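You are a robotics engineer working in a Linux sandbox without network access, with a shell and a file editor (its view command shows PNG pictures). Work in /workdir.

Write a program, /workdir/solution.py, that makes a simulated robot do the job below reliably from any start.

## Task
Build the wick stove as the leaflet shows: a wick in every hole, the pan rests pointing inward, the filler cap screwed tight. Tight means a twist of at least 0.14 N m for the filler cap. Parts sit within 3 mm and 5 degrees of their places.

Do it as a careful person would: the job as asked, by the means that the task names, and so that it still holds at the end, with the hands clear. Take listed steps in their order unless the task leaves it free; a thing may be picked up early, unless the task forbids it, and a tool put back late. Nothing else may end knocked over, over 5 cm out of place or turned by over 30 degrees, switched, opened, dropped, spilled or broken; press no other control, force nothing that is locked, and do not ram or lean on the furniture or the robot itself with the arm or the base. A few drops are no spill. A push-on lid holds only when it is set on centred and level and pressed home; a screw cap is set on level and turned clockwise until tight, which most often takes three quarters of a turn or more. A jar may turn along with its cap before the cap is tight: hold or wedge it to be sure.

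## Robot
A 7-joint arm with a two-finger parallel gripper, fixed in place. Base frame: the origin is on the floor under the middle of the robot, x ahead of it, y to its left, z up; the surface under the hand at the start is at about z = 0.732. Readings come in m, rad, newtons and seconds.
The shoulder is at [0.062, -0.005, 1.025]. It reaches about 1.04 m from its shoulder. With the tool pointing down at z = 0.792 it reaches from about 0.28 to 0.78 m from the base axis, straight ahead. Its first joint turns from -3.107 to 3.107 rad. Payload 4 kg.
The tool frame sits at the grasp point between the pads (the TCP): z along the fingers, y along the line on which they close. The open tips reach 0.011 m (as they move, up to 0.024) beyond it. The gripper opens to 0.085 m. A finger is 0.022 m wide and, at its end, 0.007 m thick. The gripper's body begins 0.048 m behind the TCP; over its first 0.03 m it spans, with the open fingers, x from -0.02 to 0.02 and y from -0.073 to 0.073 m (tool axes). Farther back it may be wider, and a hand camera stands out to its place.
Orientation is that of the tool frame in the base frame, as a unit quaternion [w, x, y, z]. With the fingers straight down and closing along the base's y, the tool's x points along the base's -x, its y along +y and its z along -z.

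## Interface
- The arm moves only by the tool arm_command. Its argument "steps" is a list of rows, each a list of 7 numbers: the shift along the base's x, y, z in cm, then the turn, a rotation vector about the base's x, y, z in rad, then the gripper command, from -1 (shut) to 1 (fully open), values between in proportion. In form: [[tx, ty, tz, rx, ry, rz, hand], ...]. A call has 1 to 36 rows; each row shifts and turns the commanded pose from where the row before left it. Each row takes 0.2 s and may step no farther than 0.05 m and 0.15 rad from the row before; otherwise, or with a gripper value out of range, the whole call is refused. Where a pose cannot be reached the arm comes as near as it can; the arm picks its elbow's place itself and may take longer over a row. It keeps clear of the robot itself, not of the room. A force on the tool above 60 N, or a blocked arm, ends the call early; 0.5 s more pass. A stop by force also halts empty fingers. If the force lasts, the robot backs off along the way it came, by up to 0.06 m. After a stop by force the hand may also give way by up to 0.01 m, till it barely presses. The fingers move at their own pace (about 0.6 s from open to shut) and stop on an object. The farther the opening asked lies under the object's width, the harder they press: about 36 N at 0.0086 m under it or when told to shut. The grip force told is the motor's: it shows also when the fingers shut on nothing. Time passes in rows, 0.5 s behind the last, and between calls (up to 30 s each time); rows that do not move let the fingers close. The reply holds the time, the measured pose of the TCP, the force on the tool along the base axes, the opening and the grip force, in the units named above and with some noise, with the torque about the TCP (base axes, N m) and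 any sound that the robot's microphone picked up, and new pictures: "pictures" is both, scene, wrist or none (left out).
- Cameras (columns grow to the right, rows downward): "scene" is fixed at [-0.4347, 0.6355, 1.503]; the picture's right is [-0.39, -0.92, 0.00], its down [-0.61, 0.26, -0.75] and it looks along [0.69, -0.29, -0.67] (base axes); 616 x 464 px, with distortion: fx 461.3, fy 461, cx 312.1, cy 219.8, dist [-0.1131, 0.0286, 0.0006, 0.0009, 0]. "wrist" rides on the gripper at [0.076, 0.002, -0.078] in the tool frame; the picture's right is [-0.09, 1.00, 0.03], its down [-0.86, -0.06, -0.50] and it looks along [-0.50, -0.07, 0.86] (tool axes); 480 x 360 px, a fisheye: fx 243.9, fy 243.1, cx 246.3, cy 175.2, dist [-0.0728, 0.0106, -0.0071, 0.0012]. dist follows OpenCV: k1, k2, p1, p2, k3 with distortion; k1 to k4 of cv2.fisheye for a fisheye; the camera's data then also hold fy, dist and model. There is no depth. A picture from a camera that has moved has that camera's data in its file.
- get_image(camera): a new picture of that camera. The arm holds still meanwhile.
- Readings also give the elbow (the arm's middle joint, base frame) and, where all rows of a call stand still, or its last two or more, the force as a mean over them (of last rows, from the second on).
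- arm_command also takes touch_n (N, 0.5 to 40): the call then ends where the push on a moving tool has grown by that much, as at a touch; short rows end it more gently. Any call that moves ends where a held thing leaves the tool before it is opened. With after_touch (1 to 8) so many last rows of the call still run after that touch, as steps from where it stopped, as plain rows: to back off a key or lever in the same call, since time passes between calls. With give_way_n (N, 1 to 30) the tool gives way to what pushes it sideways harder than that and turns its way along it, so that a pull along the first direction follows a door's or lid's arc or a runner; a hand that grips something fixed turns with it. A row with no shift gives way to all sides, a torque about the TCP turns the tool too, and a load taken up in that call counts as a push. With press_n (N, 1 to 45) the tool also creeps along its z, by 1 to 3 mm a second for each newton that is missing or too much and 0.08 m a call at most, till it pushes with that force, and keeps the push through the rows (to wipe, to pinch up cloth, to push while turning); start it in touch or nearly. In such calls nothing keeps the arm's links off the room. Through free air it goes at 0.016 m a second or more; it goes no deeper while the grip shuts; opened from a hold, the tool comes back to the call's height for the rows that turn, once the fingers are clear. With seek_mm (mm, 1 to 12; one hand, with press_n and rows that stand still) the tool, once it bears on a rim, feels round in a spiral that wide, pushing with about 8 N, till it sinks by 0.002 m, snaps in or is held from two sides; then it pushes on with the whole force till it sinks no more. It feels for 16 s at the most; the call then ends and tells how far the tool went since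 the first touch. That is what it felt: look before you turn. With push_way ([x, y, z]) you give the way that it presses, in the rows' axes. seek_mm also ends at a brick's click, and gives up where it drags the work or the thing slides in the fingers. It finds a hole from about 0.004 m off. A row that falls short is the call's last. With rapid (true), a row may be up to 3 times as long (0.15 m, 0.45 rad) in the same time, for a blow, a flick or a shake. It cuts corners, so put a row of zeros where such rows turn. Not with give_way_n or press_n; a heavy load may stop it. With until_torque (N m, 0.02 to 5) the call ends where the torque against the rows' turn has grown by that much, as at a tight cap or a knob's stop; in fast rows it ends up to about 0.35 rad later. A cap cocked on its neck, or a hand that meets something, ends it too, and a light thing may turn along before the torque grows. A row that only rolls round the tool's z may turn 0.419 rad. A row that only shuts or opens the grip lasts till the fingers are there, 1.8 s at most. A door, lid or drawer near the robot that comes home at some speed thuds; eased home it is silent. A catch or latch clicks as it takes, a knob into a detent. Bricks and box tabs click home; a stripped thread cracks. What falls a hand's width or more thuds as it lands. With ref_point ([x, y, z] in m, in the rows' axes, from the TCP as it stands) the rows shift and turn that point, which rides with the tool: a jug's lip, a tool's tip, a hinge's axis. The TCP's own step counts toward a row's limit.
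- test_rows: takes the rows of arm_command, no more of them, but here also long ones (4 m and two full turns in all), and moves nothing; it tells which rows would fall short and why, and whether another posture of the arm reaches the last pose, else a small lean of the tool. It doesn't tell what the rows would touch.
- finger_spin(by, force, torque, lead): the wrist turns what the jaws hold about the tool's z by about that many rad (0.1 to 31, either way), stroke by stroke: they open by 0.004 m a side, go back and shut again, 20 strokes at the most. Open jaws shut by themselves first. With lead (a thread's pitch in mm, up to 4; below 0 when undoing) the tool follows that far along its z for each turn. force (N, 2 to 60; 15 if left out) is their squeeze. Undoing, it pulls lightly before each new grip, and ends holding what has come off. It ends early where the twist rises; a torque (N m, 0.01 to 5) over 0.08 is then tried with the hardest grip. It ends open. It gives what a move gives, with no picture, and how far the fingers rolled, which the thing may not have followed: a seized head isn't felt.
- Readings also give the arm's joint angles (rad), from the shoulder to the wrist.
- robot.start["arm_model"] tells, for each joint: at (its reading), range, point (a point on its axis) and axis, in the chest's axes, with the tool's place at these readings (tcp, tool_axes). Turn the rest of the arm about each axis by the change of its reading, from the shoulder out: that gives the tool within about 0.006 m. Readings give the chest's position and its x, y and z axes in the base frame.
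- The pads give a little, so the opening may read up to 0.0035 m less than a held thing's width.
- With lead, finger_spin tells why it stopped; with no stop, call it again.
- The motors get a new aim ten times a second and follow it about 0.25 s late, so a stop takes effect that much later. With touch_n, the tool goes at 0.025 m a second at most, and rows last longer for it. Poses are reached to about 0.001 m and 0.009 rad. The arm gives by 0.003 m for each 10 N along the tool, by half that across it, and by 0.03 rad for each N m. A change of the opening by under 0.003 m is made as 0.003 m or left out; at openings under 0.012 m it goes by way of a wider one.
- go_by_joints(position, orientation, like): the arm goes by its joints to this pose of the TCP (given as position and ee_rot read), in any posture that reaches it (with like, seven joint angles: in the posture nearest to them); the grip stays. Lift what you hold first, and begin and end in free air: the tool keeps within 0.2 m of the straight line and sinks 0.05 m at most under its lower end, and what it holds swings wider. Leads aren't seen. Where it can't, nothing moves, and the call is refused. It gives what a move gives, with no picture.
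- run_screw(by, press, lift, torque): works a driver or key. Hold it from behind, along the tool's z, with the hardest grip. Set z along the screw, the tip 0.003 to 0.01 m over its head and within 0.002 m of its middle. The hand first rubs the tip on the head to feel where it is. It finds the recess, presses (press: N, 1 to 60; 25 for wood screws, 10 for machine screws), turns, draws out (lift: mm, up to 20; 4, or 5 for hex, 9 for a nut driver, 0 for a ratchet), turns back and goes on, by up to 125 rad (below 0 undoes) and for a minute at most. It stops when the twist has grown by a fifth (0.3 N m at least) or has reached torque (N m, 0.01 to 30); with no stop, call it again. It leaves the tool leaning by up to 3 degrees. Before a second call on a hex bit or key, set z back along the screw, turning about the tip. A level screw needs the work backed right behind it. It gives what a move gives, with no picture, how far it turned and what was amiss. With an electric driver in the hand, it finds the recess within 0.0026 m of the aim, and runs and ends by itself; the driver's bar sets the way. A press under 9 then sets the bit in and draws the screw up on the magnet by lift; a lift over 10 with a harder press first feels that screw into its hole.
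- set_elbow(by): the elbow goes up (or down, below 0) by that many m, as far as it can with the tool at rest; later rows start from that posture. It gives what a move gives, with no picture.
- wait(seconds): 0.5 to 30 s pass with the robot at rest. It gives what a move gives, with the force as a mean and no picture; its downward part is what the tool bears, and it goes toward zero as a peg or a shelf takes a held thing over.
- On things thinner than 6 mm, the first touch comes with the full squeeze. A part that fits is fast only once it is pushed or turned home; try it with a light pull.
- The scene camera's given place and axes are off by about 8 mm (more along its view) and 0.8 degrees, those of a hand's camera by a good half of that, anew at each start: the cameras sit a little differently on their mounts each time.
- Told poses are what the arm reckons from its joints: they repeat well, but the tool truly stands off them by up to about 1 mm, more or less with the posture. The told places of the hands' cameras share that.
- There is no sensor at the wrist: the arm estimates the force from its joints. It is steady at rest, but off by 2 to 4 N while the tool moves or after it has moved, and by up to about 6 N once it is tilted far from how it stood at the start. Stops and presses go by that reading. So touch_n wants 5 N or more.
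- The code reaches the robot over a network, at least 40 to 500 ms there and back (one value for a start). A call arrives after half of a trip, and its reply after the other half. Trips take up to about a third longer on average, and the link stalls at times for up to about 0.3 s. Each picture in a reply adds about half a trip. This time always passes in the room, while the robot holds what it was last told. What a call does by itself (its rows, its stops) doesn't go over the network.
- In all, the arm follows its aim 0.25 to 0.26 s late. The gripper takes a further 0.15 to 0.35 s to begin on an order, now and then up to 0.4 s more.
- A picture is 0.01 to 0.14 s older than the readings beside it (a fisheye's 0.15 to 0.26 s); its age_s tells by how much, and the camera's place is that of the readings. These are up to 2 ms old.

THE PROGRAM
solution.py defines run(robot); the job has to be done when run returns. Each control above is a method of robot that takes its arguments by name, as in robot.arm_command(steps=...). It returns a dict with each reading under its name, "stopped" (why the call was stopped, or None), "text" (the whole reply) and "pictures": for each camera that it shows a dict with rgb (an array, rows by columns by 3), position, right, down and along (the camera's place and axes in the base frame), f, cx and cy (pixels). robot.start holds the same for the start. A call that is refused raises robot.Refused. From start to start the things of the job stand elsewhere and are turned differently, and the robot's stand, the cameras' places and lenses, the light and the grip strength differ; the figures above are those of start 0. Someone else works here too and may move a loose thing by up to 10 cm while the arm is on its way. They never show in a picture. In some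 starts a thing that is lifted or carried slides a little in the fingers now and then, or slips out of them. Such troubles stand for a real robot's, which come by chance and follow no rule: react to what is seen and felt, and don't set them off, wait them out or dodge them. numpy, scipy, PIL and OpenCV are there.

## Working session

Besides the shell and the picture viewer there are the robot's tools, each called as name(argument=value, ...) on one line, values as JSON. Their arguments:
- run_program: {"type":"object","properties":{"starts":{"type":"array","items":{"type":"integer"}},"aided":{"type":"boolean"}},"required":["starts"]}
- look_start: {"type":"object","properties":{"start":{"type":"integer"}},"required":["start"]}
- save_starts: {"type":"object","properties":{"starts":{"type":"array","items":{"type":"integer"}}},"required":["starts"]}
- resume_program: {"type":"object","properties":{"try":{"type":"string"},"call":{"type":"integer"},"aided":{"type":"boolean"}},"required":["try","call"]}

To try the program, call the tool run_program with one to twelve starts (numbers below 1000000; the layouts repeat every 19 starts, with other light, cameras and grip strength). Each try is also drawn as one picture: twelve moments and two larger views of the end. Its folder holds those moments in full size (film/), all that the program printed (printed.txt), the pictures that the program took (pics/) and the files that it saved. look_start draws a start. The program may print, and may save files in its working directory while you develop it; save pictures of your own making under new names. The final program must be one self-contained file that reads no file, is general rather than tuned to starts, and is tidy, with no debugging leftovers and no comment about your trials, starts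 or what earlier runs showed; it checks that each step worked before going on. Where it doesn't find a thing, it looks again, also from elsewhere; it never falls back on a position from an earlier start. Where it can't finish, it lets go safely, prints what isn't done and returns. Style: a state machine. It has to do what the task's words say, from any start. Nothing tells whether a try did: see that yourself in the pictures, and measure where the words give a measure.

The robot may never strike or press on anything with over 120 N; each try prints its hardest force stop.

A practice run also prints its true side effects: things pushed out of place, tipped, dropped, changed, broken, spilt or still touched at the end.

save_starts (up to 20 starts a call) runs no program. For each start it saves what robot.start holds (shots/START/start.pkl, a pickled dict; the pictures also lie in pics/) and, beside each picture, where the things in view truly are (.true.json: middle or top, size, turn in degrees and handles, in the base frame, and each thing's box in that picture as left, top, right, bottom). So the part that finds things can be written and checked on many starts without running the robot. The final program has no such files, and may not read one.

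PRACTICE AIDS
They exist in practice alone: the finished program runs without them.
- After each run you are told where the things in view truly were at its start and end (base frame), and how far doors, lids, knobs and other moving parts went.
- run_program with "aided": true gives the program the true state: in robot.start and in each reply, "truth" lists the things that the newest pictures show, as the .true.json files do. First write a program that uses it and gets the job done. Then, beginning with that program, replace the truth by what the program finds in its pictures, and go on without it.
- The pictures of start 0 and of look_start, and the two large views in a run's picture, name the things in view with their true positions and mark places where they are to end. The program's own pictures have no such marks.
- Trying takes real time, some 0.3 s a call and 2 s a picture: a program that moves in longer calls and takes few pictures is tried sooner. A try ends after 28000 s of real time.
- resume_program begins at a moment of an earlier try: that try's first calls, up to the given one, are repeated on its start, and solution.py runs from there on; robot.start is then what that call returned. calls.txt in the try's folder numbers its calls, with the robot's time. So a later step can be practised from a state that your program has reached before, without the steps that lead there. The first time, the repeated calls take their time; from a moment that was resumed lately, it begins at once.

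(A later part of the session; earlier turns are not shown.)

```bash
cat /tmp/all.txt | cut -c1-260
```

```text
0 |0: #1 0.28 e2 t1 g0 |1: #2 0.28 e2 t-0 g0 |2: #0 0.32 e2 t2 g0 || 0.20 0.19 30s
11 |19: #4 0.24 e2 t3 g-1 |20: #3 0.24 e7 t1 g-1 |21: #3 0.24 e8 t1 g-1 |22: #2 0.25 e1 t-2 g0 |23: MISS |24: #1 0.27 e1 t-1 g0 || 0.17 0.12 31s
15 |41: #1 0.37 e1 t1 g-16 |42: #0 0.38 e1 t1 g0 |43: #3 0.28 e1 t2 g-1 |44: #7 0.22 e1 t6 g-1 |45: #2 0.29 e2 t12 g-2 |46: #9 0.15 e5 t2 g-6 || 0.24 0.22 32s
2 |64: #3 0.28 e2 t-2 g-0 |65: #1 0.33 e3 t0 g-0 |66: #5 0.22 e4 t-1 g-3 |67: #2 0.31 e1 t1 g-7 |68: #8 0.20 e1 t0 g-1 |69: #0 0.35 e1 t1 g-7 || 0.16 0.14 33s
4 |86: #1 0.28 e1 t4 g-1 |87: #0 0.36 e1 t-2 g0 |88: #5 0.25 e2 t6 g-1 |89: #4 0.27 e2 t4 g-1 |90: #7 0.20 e1 t3 g-1 || 0.20 0.20 29s
7 |106: #0 0.35 e2 t-2 g-1 |107: #2 0.31 e2 t6 g-1 |108: #1 0.34 e1 t-1 g-0 |109: #4 0.21 e1 t-1 g-1 || 0.22 0.20 39s
1 |9: #0 0.41 e2 t-4 g1 |10: #3 0.31 e2 t-3 g0 |11: #1 0.35 e1 t2 g-16 |12: #5 0.28 e1 t6 g-1 |13: #2 0.31 e2 t-1 g-1 || 0.28 0.12 33s
12 |30: #0 0.39 e2 t2 g-16 |31: #2 0.34 e1 t2 g-1 |32: #1 0.34 e2 t2 g-1 |33: #3 0.26 e3 t-2 g-0 || 0.19 0.15 40s
16 |53: #0 0.31 e2 t6 g-1 |54: #4 0.28 e1 t3 g-1 |55: #2 0.29 e2 t1 g0 |56: #3 0.28 e2 t3 g0 |57: #5 0.28 e2 t9 g-1 || 0.21 0.20 32s
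3 |76: #4 0.24 e4 t10 g0 |77: #0 0.35 e2 t-3 g0 |78: #1 0.31 e1 t7 g-2 |79: #2 0.29 e2 t1 g-6 || 0.21 0.17 30s
5 |96: #0 0.36 e1 t2 g-0 |97: #3 0.28 e2 t2 g-0 |98: #2 0.29 e3 t-2 g-0 |99: #4 0.23 e1 t8 g-1 || 0.22 0.17 33s
9 |116: #0 0.30 e3 t-3 g0 |117: MISS |118: MISS || 0.20 0.15 47s
0 |5: #0 0.42 e1 t-2 g0 || 0.34 0.34 23s
11 |26: #0 0.57 e1 t0 g-1 || 0.34 0.34 22s
15 |49: #0 0.59 e1 t0 g-1 || 0.34 0.28 21s
2 |72: #0 0.59 e2 t0 g-0 || 0.34 0.30 19s
4 |92: #0 0.57 e2 t0 g-2 || 0.42 0.35 23s
7 |112: #0 0.46 e1 t0 g-0 || 0.33 0.32 22s
1 |15: #0 0.45 e1 t0 g-1 || 0.36 0.35 21s
12 |37: #0 0.58 e2 t0 g-1 || 0.34 0.32 21s
16 |60: #0 0.47 e5 t-128 g-2 || 0.32 0.25 22s
3 |82: #0 0.38 e3 t3 g0 || 0.35 0.34 22s
5 |102: MISS || 0.35 0.34 24s
9 |120: #0 0.39 e1 t-3 g-1 || 0.36 0.35 22s
11 |25: #0 0.53 e1 t1 g-1 || 0.34 0.34 61s
15 |48: #0 0.51 e2 t1 g-0 || 0.37 0.37 55s
2 |70: MISS || 0.35 0.34 52s
5 |100: #0 0.52 e3 t0 g0 || 0.44 0.33 55s
12 |35: #0 0.52 e3 t2 g-1 || 0.33 0.31 58s
16 |58: #0 0.44 e2 t2 g-0 || 0.31 0.30 60s
3 |81: #0 0.38 e3 t1 g-0 || 0.31 0.31 56s
7 |110: #0 0.38 e1 t0 g-0 || 0.36 0.32 58s
0 |4: #0 0.56 e1 t-180 g-1 || 0.20 0.20 58s
12 |36: #0 0.50 e2 t1 g1 || 0.20 0.18 54s
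2 |71: #0 0.51 e2 t0 g-1 || 0.22 0.21 48s
7 |111: #0 0.48 e1 t2 g1 || 0.22 0.19 56s
1 |14: #0 0.48 e1 t-0 g-0 || 0.22 0.20 58s
16 |59: #0 0.55 e1 t0 g-0 || 0.20 0.17 56s
5 |101: #0 0.58 e1 t0 g-1 || 0.19 0.17 59s
9 |119: #0 0.47 e1 t-1 g-1 || 0.22 0.21 54s
0 |6: #0 0.65 e1 t0 g-1 |7: #2 0.53 e2 t-1 g-0 |8: #1 0.60 e1 t1 g-1 || 0.36 0.34 53s
11 |27: MISS |28: #0 0.66 e1 t0 g-0 |29: #1 0.64 e1 t-1 g-1 || 0.39 0.30 61s
15 |50: #0 0.57 e6 t0 g-1 |51: MISS |52: MISS || 0.43 0.38 54s
2 |73: #1 0.49 e3 t-1 g-14 |74: MISS |75: #0 0.59 e4 t0 g-1 || 0.46 0.42 51s
4 |93: #0 0.63 e1 t-0 g-0 |94: #1 0.61 e3 t1 g-0 |95: MISS || 0.42 0.32 61s
7 |113: #1 0.61 e2 t-1 g-1 |114: MISS |115: #0 0.71 e2 t-0 g-0 || 0.34 0.33 63s
1 |16: #0 0.65 e2 t0 g-1 |17: #1 0.64 e2 t0 g-1 |18: #2 0.60 e2 t1 g-2 || 0.39 0.34 49s
12 |38: #1 0.61 e3 t0 g1 |39: MISS |40: #0 0.68 e1 t0 g-0 || 0.41 0.40 56s
16 |61: #1 0.51 e1 t-0 g-1 |62: #3 0.46 e1 t-1 g-3 |63: #0 0.71 e1 t-0 g-0 || 0.48 0.42 56s
3 |83: #1 0.60 e4 t-1 g-15 |84: #0 0.64 e2 t-0 g-1 |85: MISS || 0.39 0.37 56s
5 |103: MISS |104: #0 0.46 e1 t0 g-0 |105: #1 0.46 e3 t3 g0 || 0.41 0.35 64s
9 |121: MISS |122: #0 0.71 e3 t0 g-0 |123: #1 0.61 e3 t0 g-1 || 0.47 0.44 60s
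```

```bash
cd /workdir && ls src dev && cat build.sh && wc -l src/* && cat src/a_head.py src/b_shot.py
```

```text
dev:
cal0.py
ed.py
explib.py
fallen.pkl
fp
geo.py
k0.npy
meas1.py
meas2.py
meas3.py
meas4.py
mont.py
old
scen_kin.py
scen_scatter.py
show.py
sl.py
t1.py
t10.py
t11.py
t12.py
t13.py
t14.py
t15.py
t16.py
t17.py
t18.py
t19.py
t2.py
t20.py
t21.py
t22.py
t23.py
t24.py
t3.py
t30.py
t31.py
t4.py
t40.py
t41.py
t42.py
t5.py
t6.py
t7.py
t8.py
t9.py
two.sh
util.py
z_collect.py

src:
a_head.py
b_shot.py
c_shape.py
d_find.py
e_arm.py
f_plan.py
g_job.py
y_debug.py
#!/bin/bash
# ./build.sh [scenario]  -> dev build;  ./build.sh final -> tidy build
cd /workdir
python3 - "$1" <<'P'
import glob,sys,re
mode=sys.argv[1]
src='\n\n'.join(open(f).read().strip('\n')+'\n' for f in sorted(glob.glob('src/[a-g]_*.py')))
if mode=='final': src=re.sub(r'(?m)^ *note\(.*\n','',src)
else: src+=open('src/y_debug.py').read()+(open(f'dev/scen_{mode}.py').read() if mode else '')
open('solution.py','w').write(src)
P
python3 -m pyflakes solution.py 2>/dev/null; python3 -c "import solution"
  157 src/a_head.py
  204 src/b_shot.py
  252 src/c_shape.py
  222 src/d_find.py
  137 src/e_arm.py
  278 src/f_plan.py
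  539 src/g_job.py
   61 src/y_debug.py
 1850 total
"""Builds the wick stove in the leaflet's order.

Filler cap, eight wicks, wide sleeve, narrow sleeve, flame spreader, wind shield, three pan rests.
Lengths are in m and angles in rad. The heights of the parts count from the surface they stand on.
"""
from collections import Counter
from contextlib import contextmanager
from dataclasses import dataclass, replace
from enum import Enum, auto
from functools import cache, cached_property, partial
from itertools import chain, product

import cv2
import numpy as np
from scipy.optimize import least_squares, linear_sum_assignment
from scipy.spatial import ConvexHull
from scipy.spatial.transform import Rotation

DEG = np.pi / 180
UP = np.array([0.0, 0.0, 1.0])

# The robot
BENCH_GUESS = 0.731
REACH = 0.712            # farthest wrist from the shoulder that leaves the elbow bent
FOLD = 0.228             # nearest wrist to the shoulder
WRIST = 0.310            # from the wrist back to the TCP
FULL_GAP = 0.085
LIFT = 0.036             # straight up, to get a part out of its rack

# The tank: round steps as (radius, top), and its fittings
BODY, SEAT, PLATE, BOSS = (0.114, 0.050), (0.064, 0.062), (0.0455, 0.070), (0.025, 0.080)
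HOLE_RING, HOLE_RADIUS = 0.036, 0.0042
FITTING_RING = 0.0942    # the neck lies on the tank's x axis, the sockets between
NECK_TOP, SOCKET_TOP = 0.066, 0.078
SOCKET_ANGLES = np.array([60, 180, 300]) * DEG
LEAD = 0.0027            # of the neck's thread
CAP_DOWN = 0.0535        # the height of the cap's rim when it is screwed home
CAP_TWIST = 0.22         # N m


class Trouble(Exception):
    """A step did not work out."""


# ---------------------------------------------------------------- geometry

def wrap(angle):
    return (angle + np.pi) % (2 * np.pi) - np.pi


def heading(angle):
    """Level unit vectors for the given angles."""
    angle = np.asarray(angle, float)
    return np.stack([np.cos(angle), np.sin(angle), np.zeros_like(angle)], -1)


def bearing(vector):
    return np.arctan2(vector[..., 1], vector[..., 0])


def level_distance(a, b):
    return np.linalg.norm((np.asarray(a) - b)[..., :2], axis=-1)


def at_height(point, z):
    return np.array([point[0], point[1], z])


def turn(rotation_vector):
    return Rotation.from_rotvec(rotation_vector).as_matrix()


def turn_vector(matrix):
    return Rotation.from_matrix(matrix).as_rotvec()


def pointing_down(yaw, pitch=0.0, roll=0.0):
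    """Tool axes with the camera looking toward yaw; pitch swings the fingertips that way too."""
    return turn(UP * yaw) @ turn([0, -pitch, 0]) @ turn([roll, 0, 0]) @ np.diag([-1.0, 1.0, -1.0])


def yaw_of(axes):
    """The turn about the vertical that is left when the tool's lean is taken out."""
    q = Rotation.from_matrix(axes @ np.diag([-1.0, 1.0, -1.0])).as_quat()
    return wrap(2 * np.arctan2(q[2], q[3]))


class Pose:
    """A place and three axes (the columns of R)."""

    def __init__(self, p, R=None):
        self.p = np.array(p, float)
        self.R = np.eye(3) if R is None else np.array(R, float)

    def __matmul__(self, other):
        return Pose(self.p + self.R @ other.p, self.R @ other.R)

    def inverse(self):
        return Pose(-self.R.T @ self.p, self.R.T)

    def apply(self, points):
        return np.asarray(points) @ self.R.T + self.p

    def local(self, points):
        return (np.asarray(points) - self.p) @ self.R

    def shifted(self, by):
        return Pose(self.p + by, self.R)

    def raised_to(self, z):
        return Pose(at_height(self.p, z), self.R)

    def near(self, other, distance, angle):
        return np.linalg.norm(other.p - self.p) < distance and np.linalg.norm(turn_vector(other.R @ self.R.T)) < angle

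    @property
    def yaw(self):
        return bearing(self.R[:, 0])

    @property
    def tilt(self):
        return np.arccos(np.clip(self.R[2, 2], -1, 1))

    @property
    def stands(self):
        return self.tilt < 15 * DEG


def upright(p, yaw=0.0):
    return Pose(p, turn(UP * yaw))


def tool_pose(reply):
    w, x, y, z = reply["ee_rot"]
    return Pose(reply["position"], Rotation.from_quat([x, y, z, w]).as_matrix())


def tip_reach(gap):
    """How far the fingertips stand beyond the TCP at this opening."""
    return np.interp(gap, [0, 0.022, 0.05, 0.068, 0.085], [0.024, 0.0235, 0.0205, 0.0167, 0.011])


def hand_boxes(gap):
    """The hand as boxes in the tool frame: rows of (x0, x1, y0, y1, z0, z1)."""
    tip, half = tip_reach(gap), gap / 2
    flare = min(half + 0.034, 0.075)
    finger = [(-0.011, 0.011, half, half + 0.007, tip - 0.038, tip),
              (-0.008, 0.008, half, half + 0.012, tip - 0.038, tip - 0.008),
              (-0.018, 0.018, half * 0.8, half + 0.015, tip - 0.05, tip - 0.035),
              (-0.015, 0.015, half * 0.6, flare, tip - 0.06, tip - 0.04),
              (-0.018, 0.018, half * 0.3, (flare + 0.075) / 2, -0.06, tip - 0.055)]
    other = [(x0, x1, -y1, -y0, z0, z1) for x0, x1, y0, y1, z0, z1 in finger]
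    body = [(-0.02, 0.02, -0.075, 0.075, -0.10, -0.048), (-0.045, 0.045, -0.045, 0.045, -0.26, -0.078)]
    camera = [(0.045, 0.108, -0.028, 0.028, -0.14, -0.062)]
    return np.array(finger + other + body + camera)


# ---------------------------------------------------------------- pictures

def sample(image, uv):
    """The image's values at the pixels uv, of any shape; zero outside."""
    flat = np.asarray(uv, np.float32).reshape(-1, 2)
    padded = np.zeros(((len(flat) // 1024 + 1) * 1024, 2), np.float32)
    padded[:len(flat)] = flat
    values = cv2.remap(image, padded.reshape(-1, 1024, 2), None, cv2.INTER_LINEAR)
    return values.reshape((len(padded),) + image.shape[2:])[:len(flat)].reshape(uv.shape[:-1] + image.shape[2:])


def blur(image, sigma):
    return cv2.GaussianBlur(image, (0, 0), sigma)


def edge_tensor(rgb):
    """Per pixel: the colour gradient's tensor (xx, xy, yy), scaled by the strongest edge nearby."""
    smooth = np.sqrt(blur(rgb, 0.7) + 8)
    gx, gy = cv2.Sobel(smooth, -1, 1, 0) / 8, cv2.Sobel(smooth, -1, 0, 1) / 8
    tensor = np.dstack([(gx * gx).sum(2), (gx * gy).sum(2), (gy * gy).sum(2)])
    strongest = blur(cv2.dilate(np.sqrt(tensor[..., 0] + tensor[..., 2]), np.ones((5, 5), np.uint8)), 1.5)
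    return tensor / ((strongest + 0.3) ** 2)[..., None]


class Shot:
    """A picture with its camera, and the pose of the hand that carried the camera."""

    def __init__(self, picture, tool=None, gap=None, white=(1, 1, 1)):
        self.rgb = (picture["rgb"] / np.asarray(white)).astype(np.float32)
        self.grey = self.rgb.mean(2)
        u, _, vt = np.linalg.svd(np.array([picture["right"], picture["down"], picture["along"]]).T)
        self.told = self.camera = Pose(picture["position"], u @ vt)
        self.focal = np.array([picture["f"], picture.get("fy", picture["f"])])
        self.centre = np.array([picture["cx"], picture["cy"]])
        self.dist = np.array(picture.get("dist", np.zeros(5)), float)
        self.fisheye = picture.get("model") == "fisheye"
        self.tool, self.gap, self.maps = tool, gap, {}

    def correct(self, mount):
        """Moves the camera from its told place by the measured error of its mount."""
        self.camera = self.told @ Pose(mount[:3], turn(mount[3:]))
        return self

    def project(self, points):
        q = self.camera.local(points)
        r = np.hypot(q[..., 0], q[..., 1]) + 1e-9
        if self.fisheye:
            angle = np.minimum(np.arctan2(r, q[..., 2]), 1.5)
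            bent = angle * np.polyval(np.r_[self.dist[3::-1], 1], angle * angle)
            return q[..., :2] * (bent / r)[..., None] * self.focal + self.centre
        depth = np.maximum(q[..., 2], r / 1.2)
        x, y = q[..., 0] / depth, q[..., 1] / depth
        k1, k2, p1, p2, k3 = self.dist
        r2 = x * x + y * y
        gain = 1 + r2 * (k1 + r2 * (k2 + r2 * k3))
        xy = np.stack([x * gain + 2 * p1 * x * y + p2 * (r2 + 2 * x * x),
                       y * gain + p1 * (r2 + 2 * y * y) + 2 * p2 * x * y], -1)
        return xy * self.focal + self.centre

    @cached_property
    def clear(self):
        """1 where the picture shows the room, 0 on the hand and outside the lens."""
        mask = np.ones(self.grey.shape, np.uint8)
        if self.fisheye:
            lit = cv2.convexHull(np.argwhere(blur(self.grey, 1.5) > 35)[:, ::-1].astype(np.int32))
            mask = cv2.erode(cv2.fillConvexPoly(mask * 0, lit, 1), np.ones((7, 7), np.uint8))
        mask[:2] = mask[-2:] = mask[:, :2] = mask[:, -2:] = 0
        if self.tool is not None:
            for x0, x1, y0, y1, z0, z1 in hand_boxes(self.gap)[:-2]:
                corners = np.stack(np.meshgrid([x0, x1], np.linspace(y0, y1, 4), [z0, z1]), -1).reshape(-1, 3)
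                outline = cv2.convexHull(self.project(self.tool.apply(corners)).round().astype(np.int32))
                cv2.fillConvexPoly(mask, outline, 0)
        return cv2.erode(mask, np.ones((3, 3), np.uint8)).astype(np.float32)

    @cached_property
    def grey_level(self):
        return np.median(self.grey[self.clear > 0])

    @cached_property
    def edges(self):
        return edge_tensor(self.rgb) * self.clear[..., None]

    def map(self, test):
        """The picture as a colour test rates it."""
        if test not in self.maps:
            self.maps[test] = blur(test(blur(self.rgb, 0.7) / self.grey_level), 1.0) * self.clear
        return self.maps[test]

    def shows(self, points):
        return sample(self.clear, self.project(points)) > 0.99

    def colours(self, points):
        """The colours at these places, and whether they are in view."""
        uv = self.project(points)
        return sample(self.rgb, uv), sample(self.clear, uv) > 0.99


def level_grid(centre, half, step):
    """A square of points on the level through centre; columns run along x, rows along y."""
    line = np.arange(-round(half / step), round(half / step) + 1) * step
    x, y = np.meshgrid(line, line)
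    return np.stack([x, y, np.zeros_like(x)], -1) + centre


def disc_kernel(inner, outer, step):
    """A filter that takes the mean over a ring."""
    r = np.linalg.norm(level_grid(np.zeros(3), outer + step, step), axis=-1)
    weight = np.clip((outer - r) / step + 0.5, 0, 1) * (np.clip((r - inner) / step + 0.5, 0, 1) if inner else 1)
    return (weight / weight.sum()).astype(np.float32)


def ring_mean(image, inner, outer, step):
    return cv2.filter2D(image.astype(np.float32), -1, disc_kernel(inner, outer, step), borderType=cv2.BORDER_CONSTANT)


def greenness(rgb):
    red, green, blue = np.moveaxis(rgb, -1, 0)
    return np.clip((green - np.maximum(red, 0.9 * blue)) / (green + 10) * 8 - 0.4, 0, 1)


# ---------------------------------------------------------------- the tank

def spot_tank(shot, centre, half):
    """Finds the green ring around the burner near centre, which lies on the tank's top."""
    step = 0.003
    grid = level_grid(centre, half + BODY[0], step)
    rgb, seen = shot.colours(grid)
    green = greenness(rgb) * seen
    score = ring_mean(green, SEAT[0] + 0.004, BODY[0] - 0.003, step) - ring_mean(green, 0, SEAT[0] - 0.008, step)
    score -= 0.5 * ring_mean(green, BODY[0] + 0.005, BODY[0] + 0.03, step)
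    best = np.unravel_index(score.argmax(), score.shape)
    return grid[best] if score[best] > 0.25 else None


def hole_places(tank):
    return tank.apply(HOLE_RING * heading(np.arange(8) * 45 * DEG) + UP * PLATE[1])


def hole_centre(shot, guess):
    """The middle of the dark round hole near guess, on guess's level; None if there is no whole one."""
    step = 0.0003
    for _ in range(3):
        grid = level_grid(guess, 0.008, step)
        rgb, seen = shot.colours(grid)
        grey, r = rgb.mean(-1), level_distance(grid, guess)
        dark, light = np.percentile(grey[r < 0.004], 20), np.median(grey[(r > 0.0055) & (r < 0.007)])
        if not seen[r < 0.007].all() or dark > 0.6 * light:
            return None
        weight = np.clip((0.65 - (grey - dark) / (light - dark)) / 0.4, 0, 1) * (r < 0.0062)
        guess = (grid * weight[..., None]).sum((0, 1)) / weight.sum()
    spread = np.cov((grid - guess)[..., :2].reshape(-1, 2).T, aweights=weight.ravel())
    small, large = 2 * np.sqrt(np.linalg.eigvalsh(spread))
    return guess if 0.0033 < small and large < 0.005 and large < 1.13 * small else None


def hole_sightings(shot, tank):
    """Pairs of hole number and pixel for the open holes that the picture shows."""
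    centres = [hole_centre(shot, place) for place in hole_places(tank)]
    return [(i, shot.project(c)) for i, c in enumerate(centres) if c is not None]


def match_holes(shot, tank, half):
    """Shifts and turns tank, by less than half the holes' spacing, until its holes lie on those in the picture."""
    step = 0.0007
    grid = level_grid(tank.p + UP * PLATE[1], half + HOLE_RING + 0.012, step)
    rgb, seen = shot.colours(grid)
    light = np.log(rgb.mean(-1) + 10)
    dark = (ring_mean(light, 0.0055, 0.008, step) - ring_mean(light, 0, 0.003, step)) * seen
    dark = blur(np.clip(dark, 0, 1).astype(np.float32), 0.0008 / step)
    shifts = level_grid(np.zeros(3), half, step).reshape(-1, 1, 1, 3)
    turns = np.arange(-22, 23, 1.0) * DEG
    spots = shifts + HOLE_RING * heading(tank.yaw + turns[:, None] + np.arange(8) * 45 * DEG)
    score = sample(dark, spots[..., :2] / step + len(grid) // 2).mean(-1)
    i, j = np.unravel_index(score.argmax(), score.shape)
    return upright(tank.p + shifts[i, 0, 0], tank.yaw + turns[j]) if score[i, j] > 0.2 else None


def fit_mount(sightings, tank, mount):
    """Fits the error of the camera's mount and the tank's pose to holes seen from several sides."""
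    def misses(x):
        holes = hole_places(upright(x[6:9], x[9]))
        rows = [shot.correct(x[:6]).project(holes[[i for i, _ in seen]]) - [uv for _, uv in seen]
                for shot, seen in sightings]
        return np.r_[np.concatenate(rows).ravel(), x[:3] / 0.01, x[3:6] / 0.02]
    fit = least_squares(misses, np.r_[mount, tank.p, tank.yaw], x_scale=0.01, loss="soft_l1", f_scale=0.5)
    return fit.x[:6], upright(fit.x[6:9], fit.x[9]), np.abs(misses(fit.x)).mean()


def face_neck(shots, tank, step):
    """Turns tank by whole steps until its sockets and its neck lie where the pictures show them."""
    def score(pose):
        neck = pose.apply(FITTING_RING * heading(0.0) + UP * NECK_TOP + level_grid(np.zeros(3), 0.006, 0.003))
        along = FITTING_RING + np.linspace(-0.008, 0.008, 7)[:, None, None]
        sockets = pose.apply(along * heading(SOCKET_ANGLES) + UP * SOCKET_TOP)
        votes = []
        for shot in shots:
            rgb, seen = shot.colours(sockets)
            votes += list((1 - greenness(rgb))[seen] * (rgb.mean(-1)[seen] < 80))
            rgb, seen = shot.colours(neck)
            votes += list(1 - greenness(rgb)[seen][::3])
        return np.mean(votes)
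    return max((upright(tank.p, tank.yaw + angle) for angle in np.arange(0, 2 * np.pi, step)), key=score)
```

```bash
cd /workdir && cat src/c_shape.py
```

```text
# ---------------------------------------------------------------- shapes

def strokes(a, b, spacing=0.004):
    """Points along the line from a to b, each with the line's direction."""
    a, b = np.asarray(a, float), np.asarray(b, float)
    length = np.linalg.norm(b - a)
    count = int(np.clip(length / spacing, 2, 16))
    points = a + (b - a) * ((np.arange(count) + 0.5) / count)[:, None]
    return np.hstack([points, np.tile((b - a) / length, (count, 1))])


class Ring:
    """An upright tube, a cylinder where it has no inner radius, or a mere circle where it has no height."""

    def __init__(self, outer, bottom, top, inner=0.0, at=(0, 0, 0), rims=None):
        self.outer, self.bottom, self.top, self.inner, self.at = outer, bottom, top, inner, np.array(at)
        self.rims = rims or {(r, z) for r in (outer, inner) for z in (bottom, top) if r}

    def distance(self, points):
        r = np.hypot(points[..., 0] - self.at[0], points[..., 1] - self.at[1])
        across = np.maximum(r - self.outer, self.inner - r) if self.inner else r - self.outer
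        along = np.maximum(points[..., 2] - self.top, self.bottom - points[..., 2])
        return np.where((across > 0) & (along > 0), np.hypot(across, along), np.maximum(across, along))

    def edges(self, eye):
        rows = []
        for radius, z in self.rims:
            angles = np.linspace(0, 2 * np.pi, int(np.clip(radius / 0.0007, 12, 56)), endpoint=False)
            rows.append(np.hstack([self.at + radius * heading(angles) + UP * z, heading(angles + np.pi / 2)]))
        away = level_distance(eye, self.at)
        if self.top - self.bottom > 0.005 and away > 1.3 * self.outer + 0.1 * abs(eye[2] - self.top):
            for side in (-1, 1):
                flank = self.at + self.outer * heading(bearing(eye - self.at) + side * np.arccos(self.outer / away))
                rows.append(strokes(flank + UP * self.bottom, flank + UP * self.top))
        return np.vstack(rows)


class Tube(Ring):
    """A thin wall with a rolled bead at either end."""

    def __init__(self, radius, height, bead):
        super().__init__(radius + 0.0002, bead, height - bead, radius - 0.002)
        self.radius, self.bead, self.rims = radius, bead, [(radius, self.bottom), (radius, self.top)]

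    def edges(self, eye):
        rows = super().edges(eye)
        rims, flanks = rows[rows[:, 5] == 0], rows[rows[:, 5] != 0]
        aside = np.cross(rims[:, 3:], eye - rims[:, :3])
        aside = np.hstack([self.bead * aside / np.linalg.norm(aside, axis=1, keepdims=True), 0 * aside])
        return np.vstack([rims + aside, rims - aside, flanks])


class Slab:
    """A dark, flat piece: convex corners (x, z), counterclockwise, and a thickness along y."""

    def __init__(self, corners, thickness, yaw=0.0):
        self.corners, self.half, self.axes = np.array(corners), thickness / 2, turn(UP * yaw)
        sides = np.roll(self.corners, -1, 0) - self.corners
        self.normals = sides[:, ::-1] * [1, -1] / np.linalg.norm(sides, axis=1, keepdims=True)
        self.offsets = (self.normals * self.corners).sum(1)

    def distance(self, points):
        points = points @ self.axes
        return np.maximum((points[..., ::2] @ self.normals.T - self.offsets).max(-1), np.abs(points[..., 1]) - self.half)

    def edges(self, eye):
        front, back = (np.insert(self.corners, 1, y, 1) @ self.axes.T for y in (-self.half, self.half))
        pairs = [*zip(front, np.roll(front, 1, 0)), *zip(back, np.roll(back, 1, 0)), *zip(front, back)]
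        return np.vstack([strokes(a, b) for a, b in pairs])


class Thing:
    """Something on the bench: its kind and where it is."""

    def __init__(self, kind, pose):
        self.kind, self.pose = kind, pose

    def distance(self, points):
        return self.kind.distance(self.pose.local(points))

    @property
    def middle(self):
        return self.pose.apply(UP * self.kind.height / 2)


class Kind:
    """A kind of thing: its pieces, its size, and tints: pairs of a colour test and spots that should pass it.

    Where it waits in a rack, foot is the height of its lower end, and sunk is how deep it stands in the rack.
    """

    def __init__(self, name, pieces, radius, height, tints=(), foot=0.0, sunk=0.0):
        self.name, self.pieces, self.radius, self.height = name, pieces, radius, height
        self.tints, self.foot, self.sunk = tints, foot, sunk
        self.size = np.hypot(radius, height / 2)

    def distance(self, points):
        return np.min([piece.distance(points) for piece in self.pieces], 0)

    @cached_property
    def points(self):
        """Points on its edges, in its own frame."""
        return np.unique(np.vstack([piece.edges(eye)[:, :3] for piece in self.pieces for eye in circle(1, 0, 3)]), axis=0)

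    def outline(self, pose, eye):
        """The edges that the thing itself does not hide from eye: points and directions, in its own frame."""
        eye = pose.local(eye)
        rows = [piece.edges(eye) for piece in self.pieces]
        dark = np.concatenate([np.full(len(r), isinstance(piece, Slab)) for r, piece in zip(rows, self.pieces)])
        rows = np.vstack(rows)
        shown = np.ones(len(rows), bool)
        behind = sight_lines(rows[:, :3], eye, np.array([-0.001]))[:, 0]
        paths = sight_lines(rows[:, :3], eye)
        for piece in self.pieces:
            if isinstance(piece, Slab):
                shown &= ~dark | (piece.distance(behind) > -1e-5)
            if isinstance(piece, Slab) or piece.top > piece.bottom:
                shown[shown] = piece.distance(paths[shown]).min(1) > -2e-5
        return rows[shown, :3], rows[shown, 3:]


def sight_lines(points, eye, distances=np.arange(0.001, 0.16, 0.002)):
    rays = eye - points
    return points[:, None] + (rays / np.linalg.norm(rays, axis=1, keepdims=True))[:, None] * distances[:, None]


def in_sight(points, eye, things):
    """Which of the points no thing hides from eye."""
    paths, shown = sight_lines(points, eye), np.ones(len(points), bool)
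    for thing in things:
        near = shown & (np.linalg.norm(paths[:, ::8] - thing.middle, axis=-1).min(1) < thing.kind.size + 0.01)
        if near.any():
            shown[near] = thing.distance(paths[near]).min(1) > -0.0005
    return shown


def darkness(rgb):
    return np.clip((0.8 - rgb.mean(-1)) / 0.25, 0, 1) * (1 - greenness(100 * rgb))


def brassiness(rgb):
    return np.clip((0.72 - rgb[..., 2] / (rgb[..., :2].mean(-1) + 0.02)) / 0.2, 0, 1) * (rgb[..., 0] > 0.85 * rgb[..., 1])


def redness(rgb):
    return np.clip(((rgb[..., 0] - rgb[..., 1]) / (rgb[..., 0] + 0.05) - 0.15) / 0.2, 0, 1)


def paleness(rgb):
    return np.clip((rgb.min(-1) - 0.45) / 0.25, 0, 1) * np.clip((rgb.min(-1) / (rgb.max(-1) + 0.02) - 0.6) / 0.15, 0, 1)


def circle(radius, z, count=8):
    return radius * heading(np.arange(count) * 2 * np.pi / count) + UP * z


def box(x0, x1, z0, z1):
    return [(x0, z0), (x1, z0), (x1, z1), (x0, z1)]


TANK = Kind("tank", [
    Ring(0.114, 0, 0.0485, rims=[(0.114, 0.0485)]),
    Ring(0.0625, 0.050, 0.061, rims=[(0.0625, 0.061), (0.0645, 0.050)]),
    Ring(0.0435, 0.061, 0.070, rims=[(0.0435, 0.070), (0.046, 0.062)]),
    Ring(0.0228, 0.070, 0.080, rims=[(0.0228, 0.080), (0.0252, 0.071)]),
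    Ring(0.011, 0.050, NECK_TOP, at=FITTING_RING * heading(0.0), rims=[(0.011, NECK_TOP), (0.007, NECK_TOP)]),
    *(Ring(HOLE_RADIUS, PLATE[1], PLATE[1], at=place) for place in circle(HOLE_RING, 0)),
    *(Slab(box(FITTING_RING - 0.011, FITTING_RING + 0.011, 0.050, SOCKET_TOP), 0.011, a) for a in SOCKET_ANGLES)],
    0.114, 0.080)
TANK_RIM = Kind("tank", TANK.pieces[:1], 0.114, 0.050)
CAP = Kind("filler cap", [Ring(0.015, 0, 0.015, rims=[(0.0143, 0.016), (0.015, 0)])],
           0.015, 0.016, [(brassiness, circle(0.008, 0.014))])
WICK = Kind("wick", [Ring(0.004, 0.0505, 0.058), Ring(0.0058, 0.028, 0.0505), Ring(0.004, 0, 0.028)],
            0.0058, 0.058, [(brassiness, circle(0.004, 0.036, 6)), (paleness, circle(0.001, 0.057, 3))], foot=0.006, sunk=0.028)
WIDE = Kind("wide sleeve", [Tube(0.0473, 0.085, 0.0007)], 0.048, 0.085)
NARROW = Kind("narrow sleeve", [Tube(0.0268, 0.090, 0.0007)], 0.028, 0.090)
SHIELD = Kind("wind shield", [Tube(0.0667, 0.095, 0.0008)], 0.0675, 0.095, [(redness, circle(0.066, 0.05, 16))])
SPREADER = Kind("flame spreader", [Ring(0.007, 0.011, 0.0245), Ring(0.030, 0.008, 0.011), Ring(0.025, 0, 0.008)],
                0.030, 0.025, [(darkness, circle(0.02, 0.011))])
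REST_SPOTS = np.array([(0, 0, z) for z in np.linspace(0.04, 0.135, 8)] + [(x, 0, 0.139) for x in np.linspace(0.01, 0.047, 6)])
REST = Kind("pan rest", [Slab(box(-0.0075, 0.0075, 0, 0.143), 0.005),
                         Slab([(0.0075, 0.125), (0.0505, 0.135), (0.0505, 0.143), (0, 0.143), (0, 0.125)], 0.005)],
            0.051, 0.143, [(darkness, REST_SPOTS)], foot=0.0057, sunk=0.0253)
BOTTLE = Kind("bottle", [Ring(0.012, 0.085, 0.109, rims=[(0.012, 0.109)]), Ring(0.0195, 0, 0.085, rims=[(0.0195, 0)])],
              0.02, 0.109, [(brassiness, circle(0.007, 0.109))])
RACKS = {WICK: Kind("wick block", [Slab(box(-0.08, 0.08, 0, 0.034), 0.08)], 0.09, 0.034),
         REST: Kind("slotted block", [Slab(box(-0.08, 0.08, 0, 0.031), 0.09)], 0.092, 0.031)}
TUBES = (WIDE, NARROW, SHIELD)


# ---------------------------------------------------------------- matching shapes to pictures

def mover(shifts, spins=np.eye(3)[None], pivot=np.zeros(3)):
    """A function that moves points in many ways: turned about pivot by each of spins, and shifted."""
    return lambda points: (points - pivot) @ spins.transpose(0, 2, 1) + (pivot + shifts).reshape(-1, 1, 3)


class Match:
    """Rates poses of a thing, close to a first guess, by how well its edges lie on those in the pictures."""

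    def __init__(self, kind, pose, shots, others=(), held=False, most=1000):
        self.kind, self.pose, self.views, share = kind, pose, [], 0.0
        self.bottom = (kind.sunk if pose.stands and not held else 0) - 0.001
        for shot in shots:
            if not shot.shows(pose.apply([circle(kind.radius, z) for z in (0, kind.height)])).any():
                continue
            points, along = kind.outline(pose, shot.camera.p)
            above = np.flatnonzero(points[:, 2] > self.bottom)
            chosen = above[np.linspace(0, len(above) - 1, min(len(above), most)).astype(int)]
            points, along = points[chosen], along[chosen]
            uv = shot.project(pose.apply(points))
            step = shot.project(pose.apply(points + 0.001 * along)) - uv
            length = np.linalg.norm(step, axis=-1)
            keep = shot.shows(pose.apply(points)) & in_sight(pose.apply(points), shot.camera.p, others)
            if keep.sum() >= 8:
                share += keep.mean()
                x, y = (step / length[:, None])[keep].T
                self.views.append((shot, points[keep], np.stack([y * y, -2 * x * y, x * x], -1), length[keep] / length.max()))
        self.weight = sum(weights.sum() for *_, weights in self.views)
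        self.trust = share / (share + 0.4)

    def rate(self, move):
        """Scores from 0 to 1, one for each way in which the guess is moved."""
        total = np.zeros(len(move(np.zeros((1, 3)))))
        for shot, points, across, weights in self.views:
            tensor = sample(shot.edges, shot.project(move(self.pose.apply(points))))
            strength = 2 * (tensor[..., :3] * across).sum(-1) - tensor[..., 0] - tensor[..., 2]
            total += np.sqrt(np.maximum(strength, 0)) @ weights
        return total / (self.weight + 1e-9)

    def best(self, freedom, pivot=None, rounds=8, count=120, caution=0.002):
        """The best pose and its score. Each row of freedom is a likely move: a shift and a rotation vector."""
        pivot = self.pose.apply(UP * self.kind.height) if pivot is None else pivot
        random = np.random.default_rng(0)
        mean, spread = np.zeros(len(freedom)), np.eye(len(freedom))
        for _ in range(rounds):
            tries = np.vstack([mean, random.multivariate_normal(mean, spread, count)])
            moves = tries @ freedom
            scores = self.rate(mover(moves[:, :3], turn(moves[:, 3:]), pivot))
            order = np.argsort(caution * (tries ** 2).sum(1) - scores)
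            mean, elite = tries[order[:3]].mean(0), tries[order[:count // 8]]
            spread = 0.8 * np.cov(elite.T) + 0.2 * spread
        move = moves[order[0]]
        R = turn(move[3:])
        return Pose(pivot + R @ (self.pose.p - pivot) + move[:3], R @ self.pose.R), scores[order[0]]


def freedom(level, height=0.0, lean=0.0, yaw=0.0):
    sizes = np.array([level, level, height, lean, lean, yaw])
    return np.diag(sizes)[sizes > 0]
```

```bash
cd /workdir && cat src/d_find.py
```

```text
# ---------------------------------------------------------------- finding things

# The least rating at which a thing counts as found, the plainest things first
LEAST_RATING = {SHIELD: 0.35, WIDE: 0.35, NARROW: 0.35, REST: 0.45, SPREADER: 0.41, BOTTLE: 0.30, CAP: 0.32, WICK: 0.24}


def slim(image, width):
    """The image without its patches that are wider than so many pixels."""
    return cv2.morphologyEx(image, cv2.MORPH_TOPHAT, np.ones((width, width), np.uint8))


def dark_strip(rgb):
    return np.clip(slim(-np.log(rgb.max(-1) + 0.04), 31) / 0.3 - 0.4, 0, 1) * darkness(rgb)


def lone_strip(rgb):
    strip = dark_strip(rgb) * np.clip(6 - 4 * (rgb[..., 0] + 0.05) / (rgb[..., 2] + 0.05), 0, 1)
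    return np.clip(2 * blur(strip, 1.0), 0, 1) * np.clip(2.3 - 3 * blur(strip, 10), 0, 1)


def brass_spot(rgb):
    return np.clip(slim(np.log((rgb[..., 0] + 0.03) / (rgb[..., 2] + 0.03)), 17) / 0.25, 0, 1) * brassiness(rgb)


def whiteness(rgb):
    white = np.clip((rgb.min(-1) - 0.35) / 0.25, 0, 1) * np.clip((rgb.min(-1) / (rgb.max(-1) + 0.02) - 0.72) / 0.2, 0, 1)
    return np.clip(0.7 * white + 0.6 * slim(white, 13), 0, 1)


# What gives a part away in any attitude: pairs of a test on the picture and spots inside the part that should pass it
MARKS = {WICK: [(brass_spot, UP * np.linspace(0.032, 0.047, 4)[:, None]),
                (whiteness, UP * np.array([0.003, 0.009, 0.016, 0.023, 0.055])[:, None])],
         CAP: [(brassiness, circle(0.012, 0.008))],
         REST: [(lone_strip, np.vstack([UP * np.linspace(0.004, 0.027, 3)[:, None], REST_SPOTS]))]}


class Vote(Match):
    """Rates poses of a part, far from the first guess too, by how well its marks lie on those in the pictures."""

    def __init__(self, kind, pose, shots, floor):
        self.kind, self.pose, self.shots, self.floor = kind, pose, shots, floor

    def rate(self, move):
        total = np.ones((len(self.shots), 1))
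        for test, spots in MARKS[self.kind]:
            points = move(self.pose.apply(spots))
            above = points[..., 2] > self.floor
            total = total * [(sample(shot.map(test), shot.project(points)) * above).mean(-1) for shot in self.shots]
        return total.sum(0) / (len(total) + 0.3)


class Fall(Match):
    """A match for a part that has fallen: it should neither float above nor sink into the bench and its things."""

    def __init__(self, kind, pose, shots, bench):
        super().__init__(kind, pose, shots, bench.things())
        points = kind.points[kind.points[:, 2] > self.bottom]
        self.bench, self.points = bench, pose.apply(points[::1 + len(points) // 80])

    def rate(self, move):
        room = self.bench.room(move(self.points)).min(-1)
        return super().rate(move) - 15 * np.clip(np.abs(room) - 0.0005, 0, 0.02)


def tint_of(kind, pose, shots):
    """A factor on a thing's rating, from 0.6 to 1: how well its colours agree with its kind."""
    def agreement(test, spots):
        values = [test(rgb / shot.grey_level)[seen] for shot in shots for rgb, seen in [shot.colours(pose.apply(spots))]]
        return np.concatenate(values + [[0.5]]).mean()
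    return 0.6 + 0.4 * min((agreement(*tint) for tint in kind.tints), default=1.0)


def peaks(score, count, apart):
    """The indices of the highest values that lie at least so many cells apart."""
    score, found = score.astype(np.float32), []
    for _ in range(count):
        found.append(np.unravel_index(score.argmax(), score.shape))
        cv2.circle(score, (int(found[-1][1]), int(found[-1][0])), int(apart), -9.0, -1)
    return found


def best_of(rated, count=None):
    return sorted(rated, key=lambda pair: -pair[0])[:count]


def lying_poses(kind, yaws):
    """The ways in which a part may lie over the origin, with its lower end pointing toward each of the yaws."""
    rolls = (0, np.pi / 2, -np.pi / 2) if kind is REST else (0,)
    axes = [turn(UP * yaw) @ turn([0, -np.pi / 2, 0]) @ turn(UP * roll) for roll in rolls for yaw in yaws]
    return [Pose(-UP * (kind.points @ R[2]).min() - R[:, 2] * kind.height / 2, R) for R in axes]


def squared(thing):
    """The same thing, described in the plainest way: a tube with its top up, a round part with its y axis level."""
    axis = thing.pose.R[:, 2] * (-1 if thing.kind in TUBES and thing.pose.tilt > np.pi / 2 else 1)
    R = thing.pose.R if thing.kind is REST else turn(UP * bearing(axis)) @ turn([0, np.arccos(np.clip(axis[2], -1, 1)), 0])
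    return Thing(thing.kind, Pose(thing.middle - axis * thing.kind.height / 2, R))


def nearest_shots(shots, point, count):
    near = [shot for shot in shots if level_distance(shot.camera.p, point) < 0.38 and shot.shows(point)]
    return sorted(near, key=lambda shot: level_distance(shot.tool.p, point))[:count]


def scan(kind, poses, shots, centre, half, count):
    """Slides each of the poses over the level through centre, tile by tile, and keeps the best fits."""
    step = 0.002 if len(poses) == 1 else 0.003
    shifts, guesses = level_grid(np.zeros(3), 0.04, step), []
    for tile in level_grid(centre, half, 0.08).reshape(-1, 3):
        near = nearest_shots(shots, tile, 3 if len(poses) == 1 else 2)
        for pose in poses if near else []:
            match = Match(kind, pose.shifted(tile), near, most=40)
            scores = match.rate(mover(shifts)).reshape(shifts.shape[:2]) * match.trust
            guesses += [(scores[i], match.pose.shifted(shifts[i])) for i in peaks(scores, 1 + 6 // len(poses), 0.01 / step)]
    return [pose for _, pose in best_of(guesses, count)]


def rest_guesses(shots, centre, half, count):
    """Poses at which a pan rest may stand: a thin, dark post with a dark arm at its top."""
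    def votes(points):
        total = seen = 0
        for shot in shots:
            uv = shot.project(points)
            weight = sample(shot.clear, uv) * (level_distance(points, shot.camera.p) < 0.35)
            misses = ((1 - sample(shot.map(dark_strip), uv)) * weight).mean(-1)
            total, seen = total + weight.mean(-1) - 2 * misses, seen + weight.mean(-1)
        return total / (seen + 1)

    step = 0.003
    grid = level_grid(centre, half, step)
    posts = votes(grid[..., None, :] + UP * np.linspace(0.04, 0.135, 5)[:, None])
    leaning = np.array([turn(UP * yaw) @ turn([0, 1.5 * DEG, 0]) for yaw in np.arange(0, 360, 5) * DEG])
    guesses = []
    for index in peaks(posts, count, 0.02 / step):
        feet = level_grid(grid[index], 0.008, 0.002).reshape(-1, 1, 1, 3)
        score = votes(feet + REST_SPOTS @ leaning.transpose(0, 2, 1))
        guesses += [Pose(feet[score[:, j].argmax(), 0, 0], leaning[j]) for _, j in peaks(score.max(0)[None], 3, 4)]
    return guesses


def marked_places(kind, shots, bench, count):
    """Places, close above the bench or the things on it, where two pictures agree on a part's first mark."""
    step, test, rated, places = 0.004, MARKS[kind][0][0], [], []
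    for height in np.arange(0.002, 0.21, step):
        points = level_grid(bench.tank.pose.p + UP * height, 0.6, step).reshape(-1, 3)
        votes = np.sort([sample(shot.map(test), shot.project(points)) * (level_distance(points, shot.camera.p) < 0.42)
                         for shot in shots], 0)
        points, votes = points[votes[-2] > 0.3], [0.1, 0.1, 0.4, 0.4] @ votes[-4:, votes[-2] > 0.3]
        room = bench.room(points)
        rated.append(np.c_[room - votes, points][(room > 0) & (room < 0.6 * kind.size + 0.005)])
    rated = np.vstack(rated)
    points = rated[np.argsort(rated[:, 0]), 1:]
    while len(points) and len(places) < count:
        places.append(points[0])
        points = points[np.linalg.norm(points - points[0], axis=1) > 0.007 + 0.15 * kind.size]
    return places


def marked_guesses(kind, shots, bench):
    """Poses, in any attitude and at any height, at which a part's marks lie on those in the pictures."""
    spots = np.vstack([spots for _, spots in MARKS[kind]])
    anchor = UP * MARKS[kind][0][1][:, 2].mean()
    spins, votes = Rotation.random(8000 if kind is REST else 1000, 0).as_matrix(), []
    swung = (spots - anchor) @ spins.transpose(0, 2, 1)
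    for place in marked_places(kind, shots, bench, 500):
        near = [shot for shot in nearest_shots(shots, place, 5) if in_sight(place[None], shot.camera.p, bench.things())[0]]
        if not near:
            continue
        scores = Vote(kind, Pose(place - anchor), near, bench.level - 0.005).rate(mover(0, spins, place))
        for _ in range(4):
            i = scores.argmax()
            votes.append((scores[i], Vote(kind, Pose(place - spins[i] @ anchor, spins[i]), near, bench.level)))
            scores[np.linalg.norm(swung - swung[i], axis=-1).max(1) < 0.02] = 0
    fits = [vote.best(freedom(0.003, 0.004, 0.1, 0.1), vote.pose.apply(anchor), rounds=6) for _, vote in best_of(votes, 400)]
    guesses = []
    for pose, _ in sorted(fits, key=lambda fit: -fit[1]):
        if all(np.abs(pose.apply(spots) - other.apply(spots)).max() > 0.15 * kind.size for other in guesses):
            guesses.append(pose)
    return guesses[:60]


def refine(kind, guesses, shots, matcher, stages):
    """Fits each guess to the edges in the pictures: (rating, thing), the best first, each thing once."""
    found = []
    for pose in guesses:
        for free in stages:
            middle = Thing(kind, pose).middle
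            near = nearest_shots(shots, middle, 5)
            match = matcher(pose, near)
            pose, score = match.best(free, middle, rounds=4 + len(free), count=16 * len(free) + 32)
        found.append((score * match.trust * tint_of(kind, pose, near), Thing(kind, pose)))
    kept = []
    for rating, thing in best_of(found):
        if all(level_distance(thing.middle, other.middle) > min(2 * kind.radius, 0.03) for _, other in kept):
            kept.append((rating, thing))
    return kept


def find(kind, shots, centre, half, count, others=()):
    """Things of this kind that stand on the level through centre and within half of it."""
    if kind is REST:
        guesses, free = rest_guesses(shots, centre + UP * kind.foot, half, 24), freedom(0.0015, 0, 0.01, 0.05)
    else:
        guesses, free = scan(kind, [Pose(UP * kind.foot)], shots, centre, half, 20 + 5 * count), freedom(0.0015)
    return refine(kind, guesses, shots, lambda pose, near: Match(kind, pose, near, others), [free])


def fit_fallen(kind, guesses, shots, bench):
    stages = [freedom(0.002, 0.003, 0.08, 0.06), freedom(0.001, 0.0015, 0.03, 0.02)]
    return refine(kind, guesses, shots, lambda pose, near: Fall(kind, pose, near, bench), stages)


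def fallen_guesses(kind, shots, bench):
    """Poses at which a part may lie, lean or sit on the bench or on what stands there."""
    if kind in MARKS:
        return marked_guesses(kind, shots, bench)
    guesses = scan(kind, [Pose(UP * z) for z in np.arange(0.05, 0.17, 0.008)], shots, bench.tank.pose.p, 0.08, 30)
    for rack in bench.racks.values():
        guesses += scan(kind, [Pose(UP * rack.kind.height)], shots, rack.pose.p, 0.08, 8)
    if kind in TUBES:
        guesses += scan(kind, lying_poses(kind, np.arange(0, 180, 9) * DEG), shots, bench.tank.pose.p, 0.6, 40)
    return guesses
```

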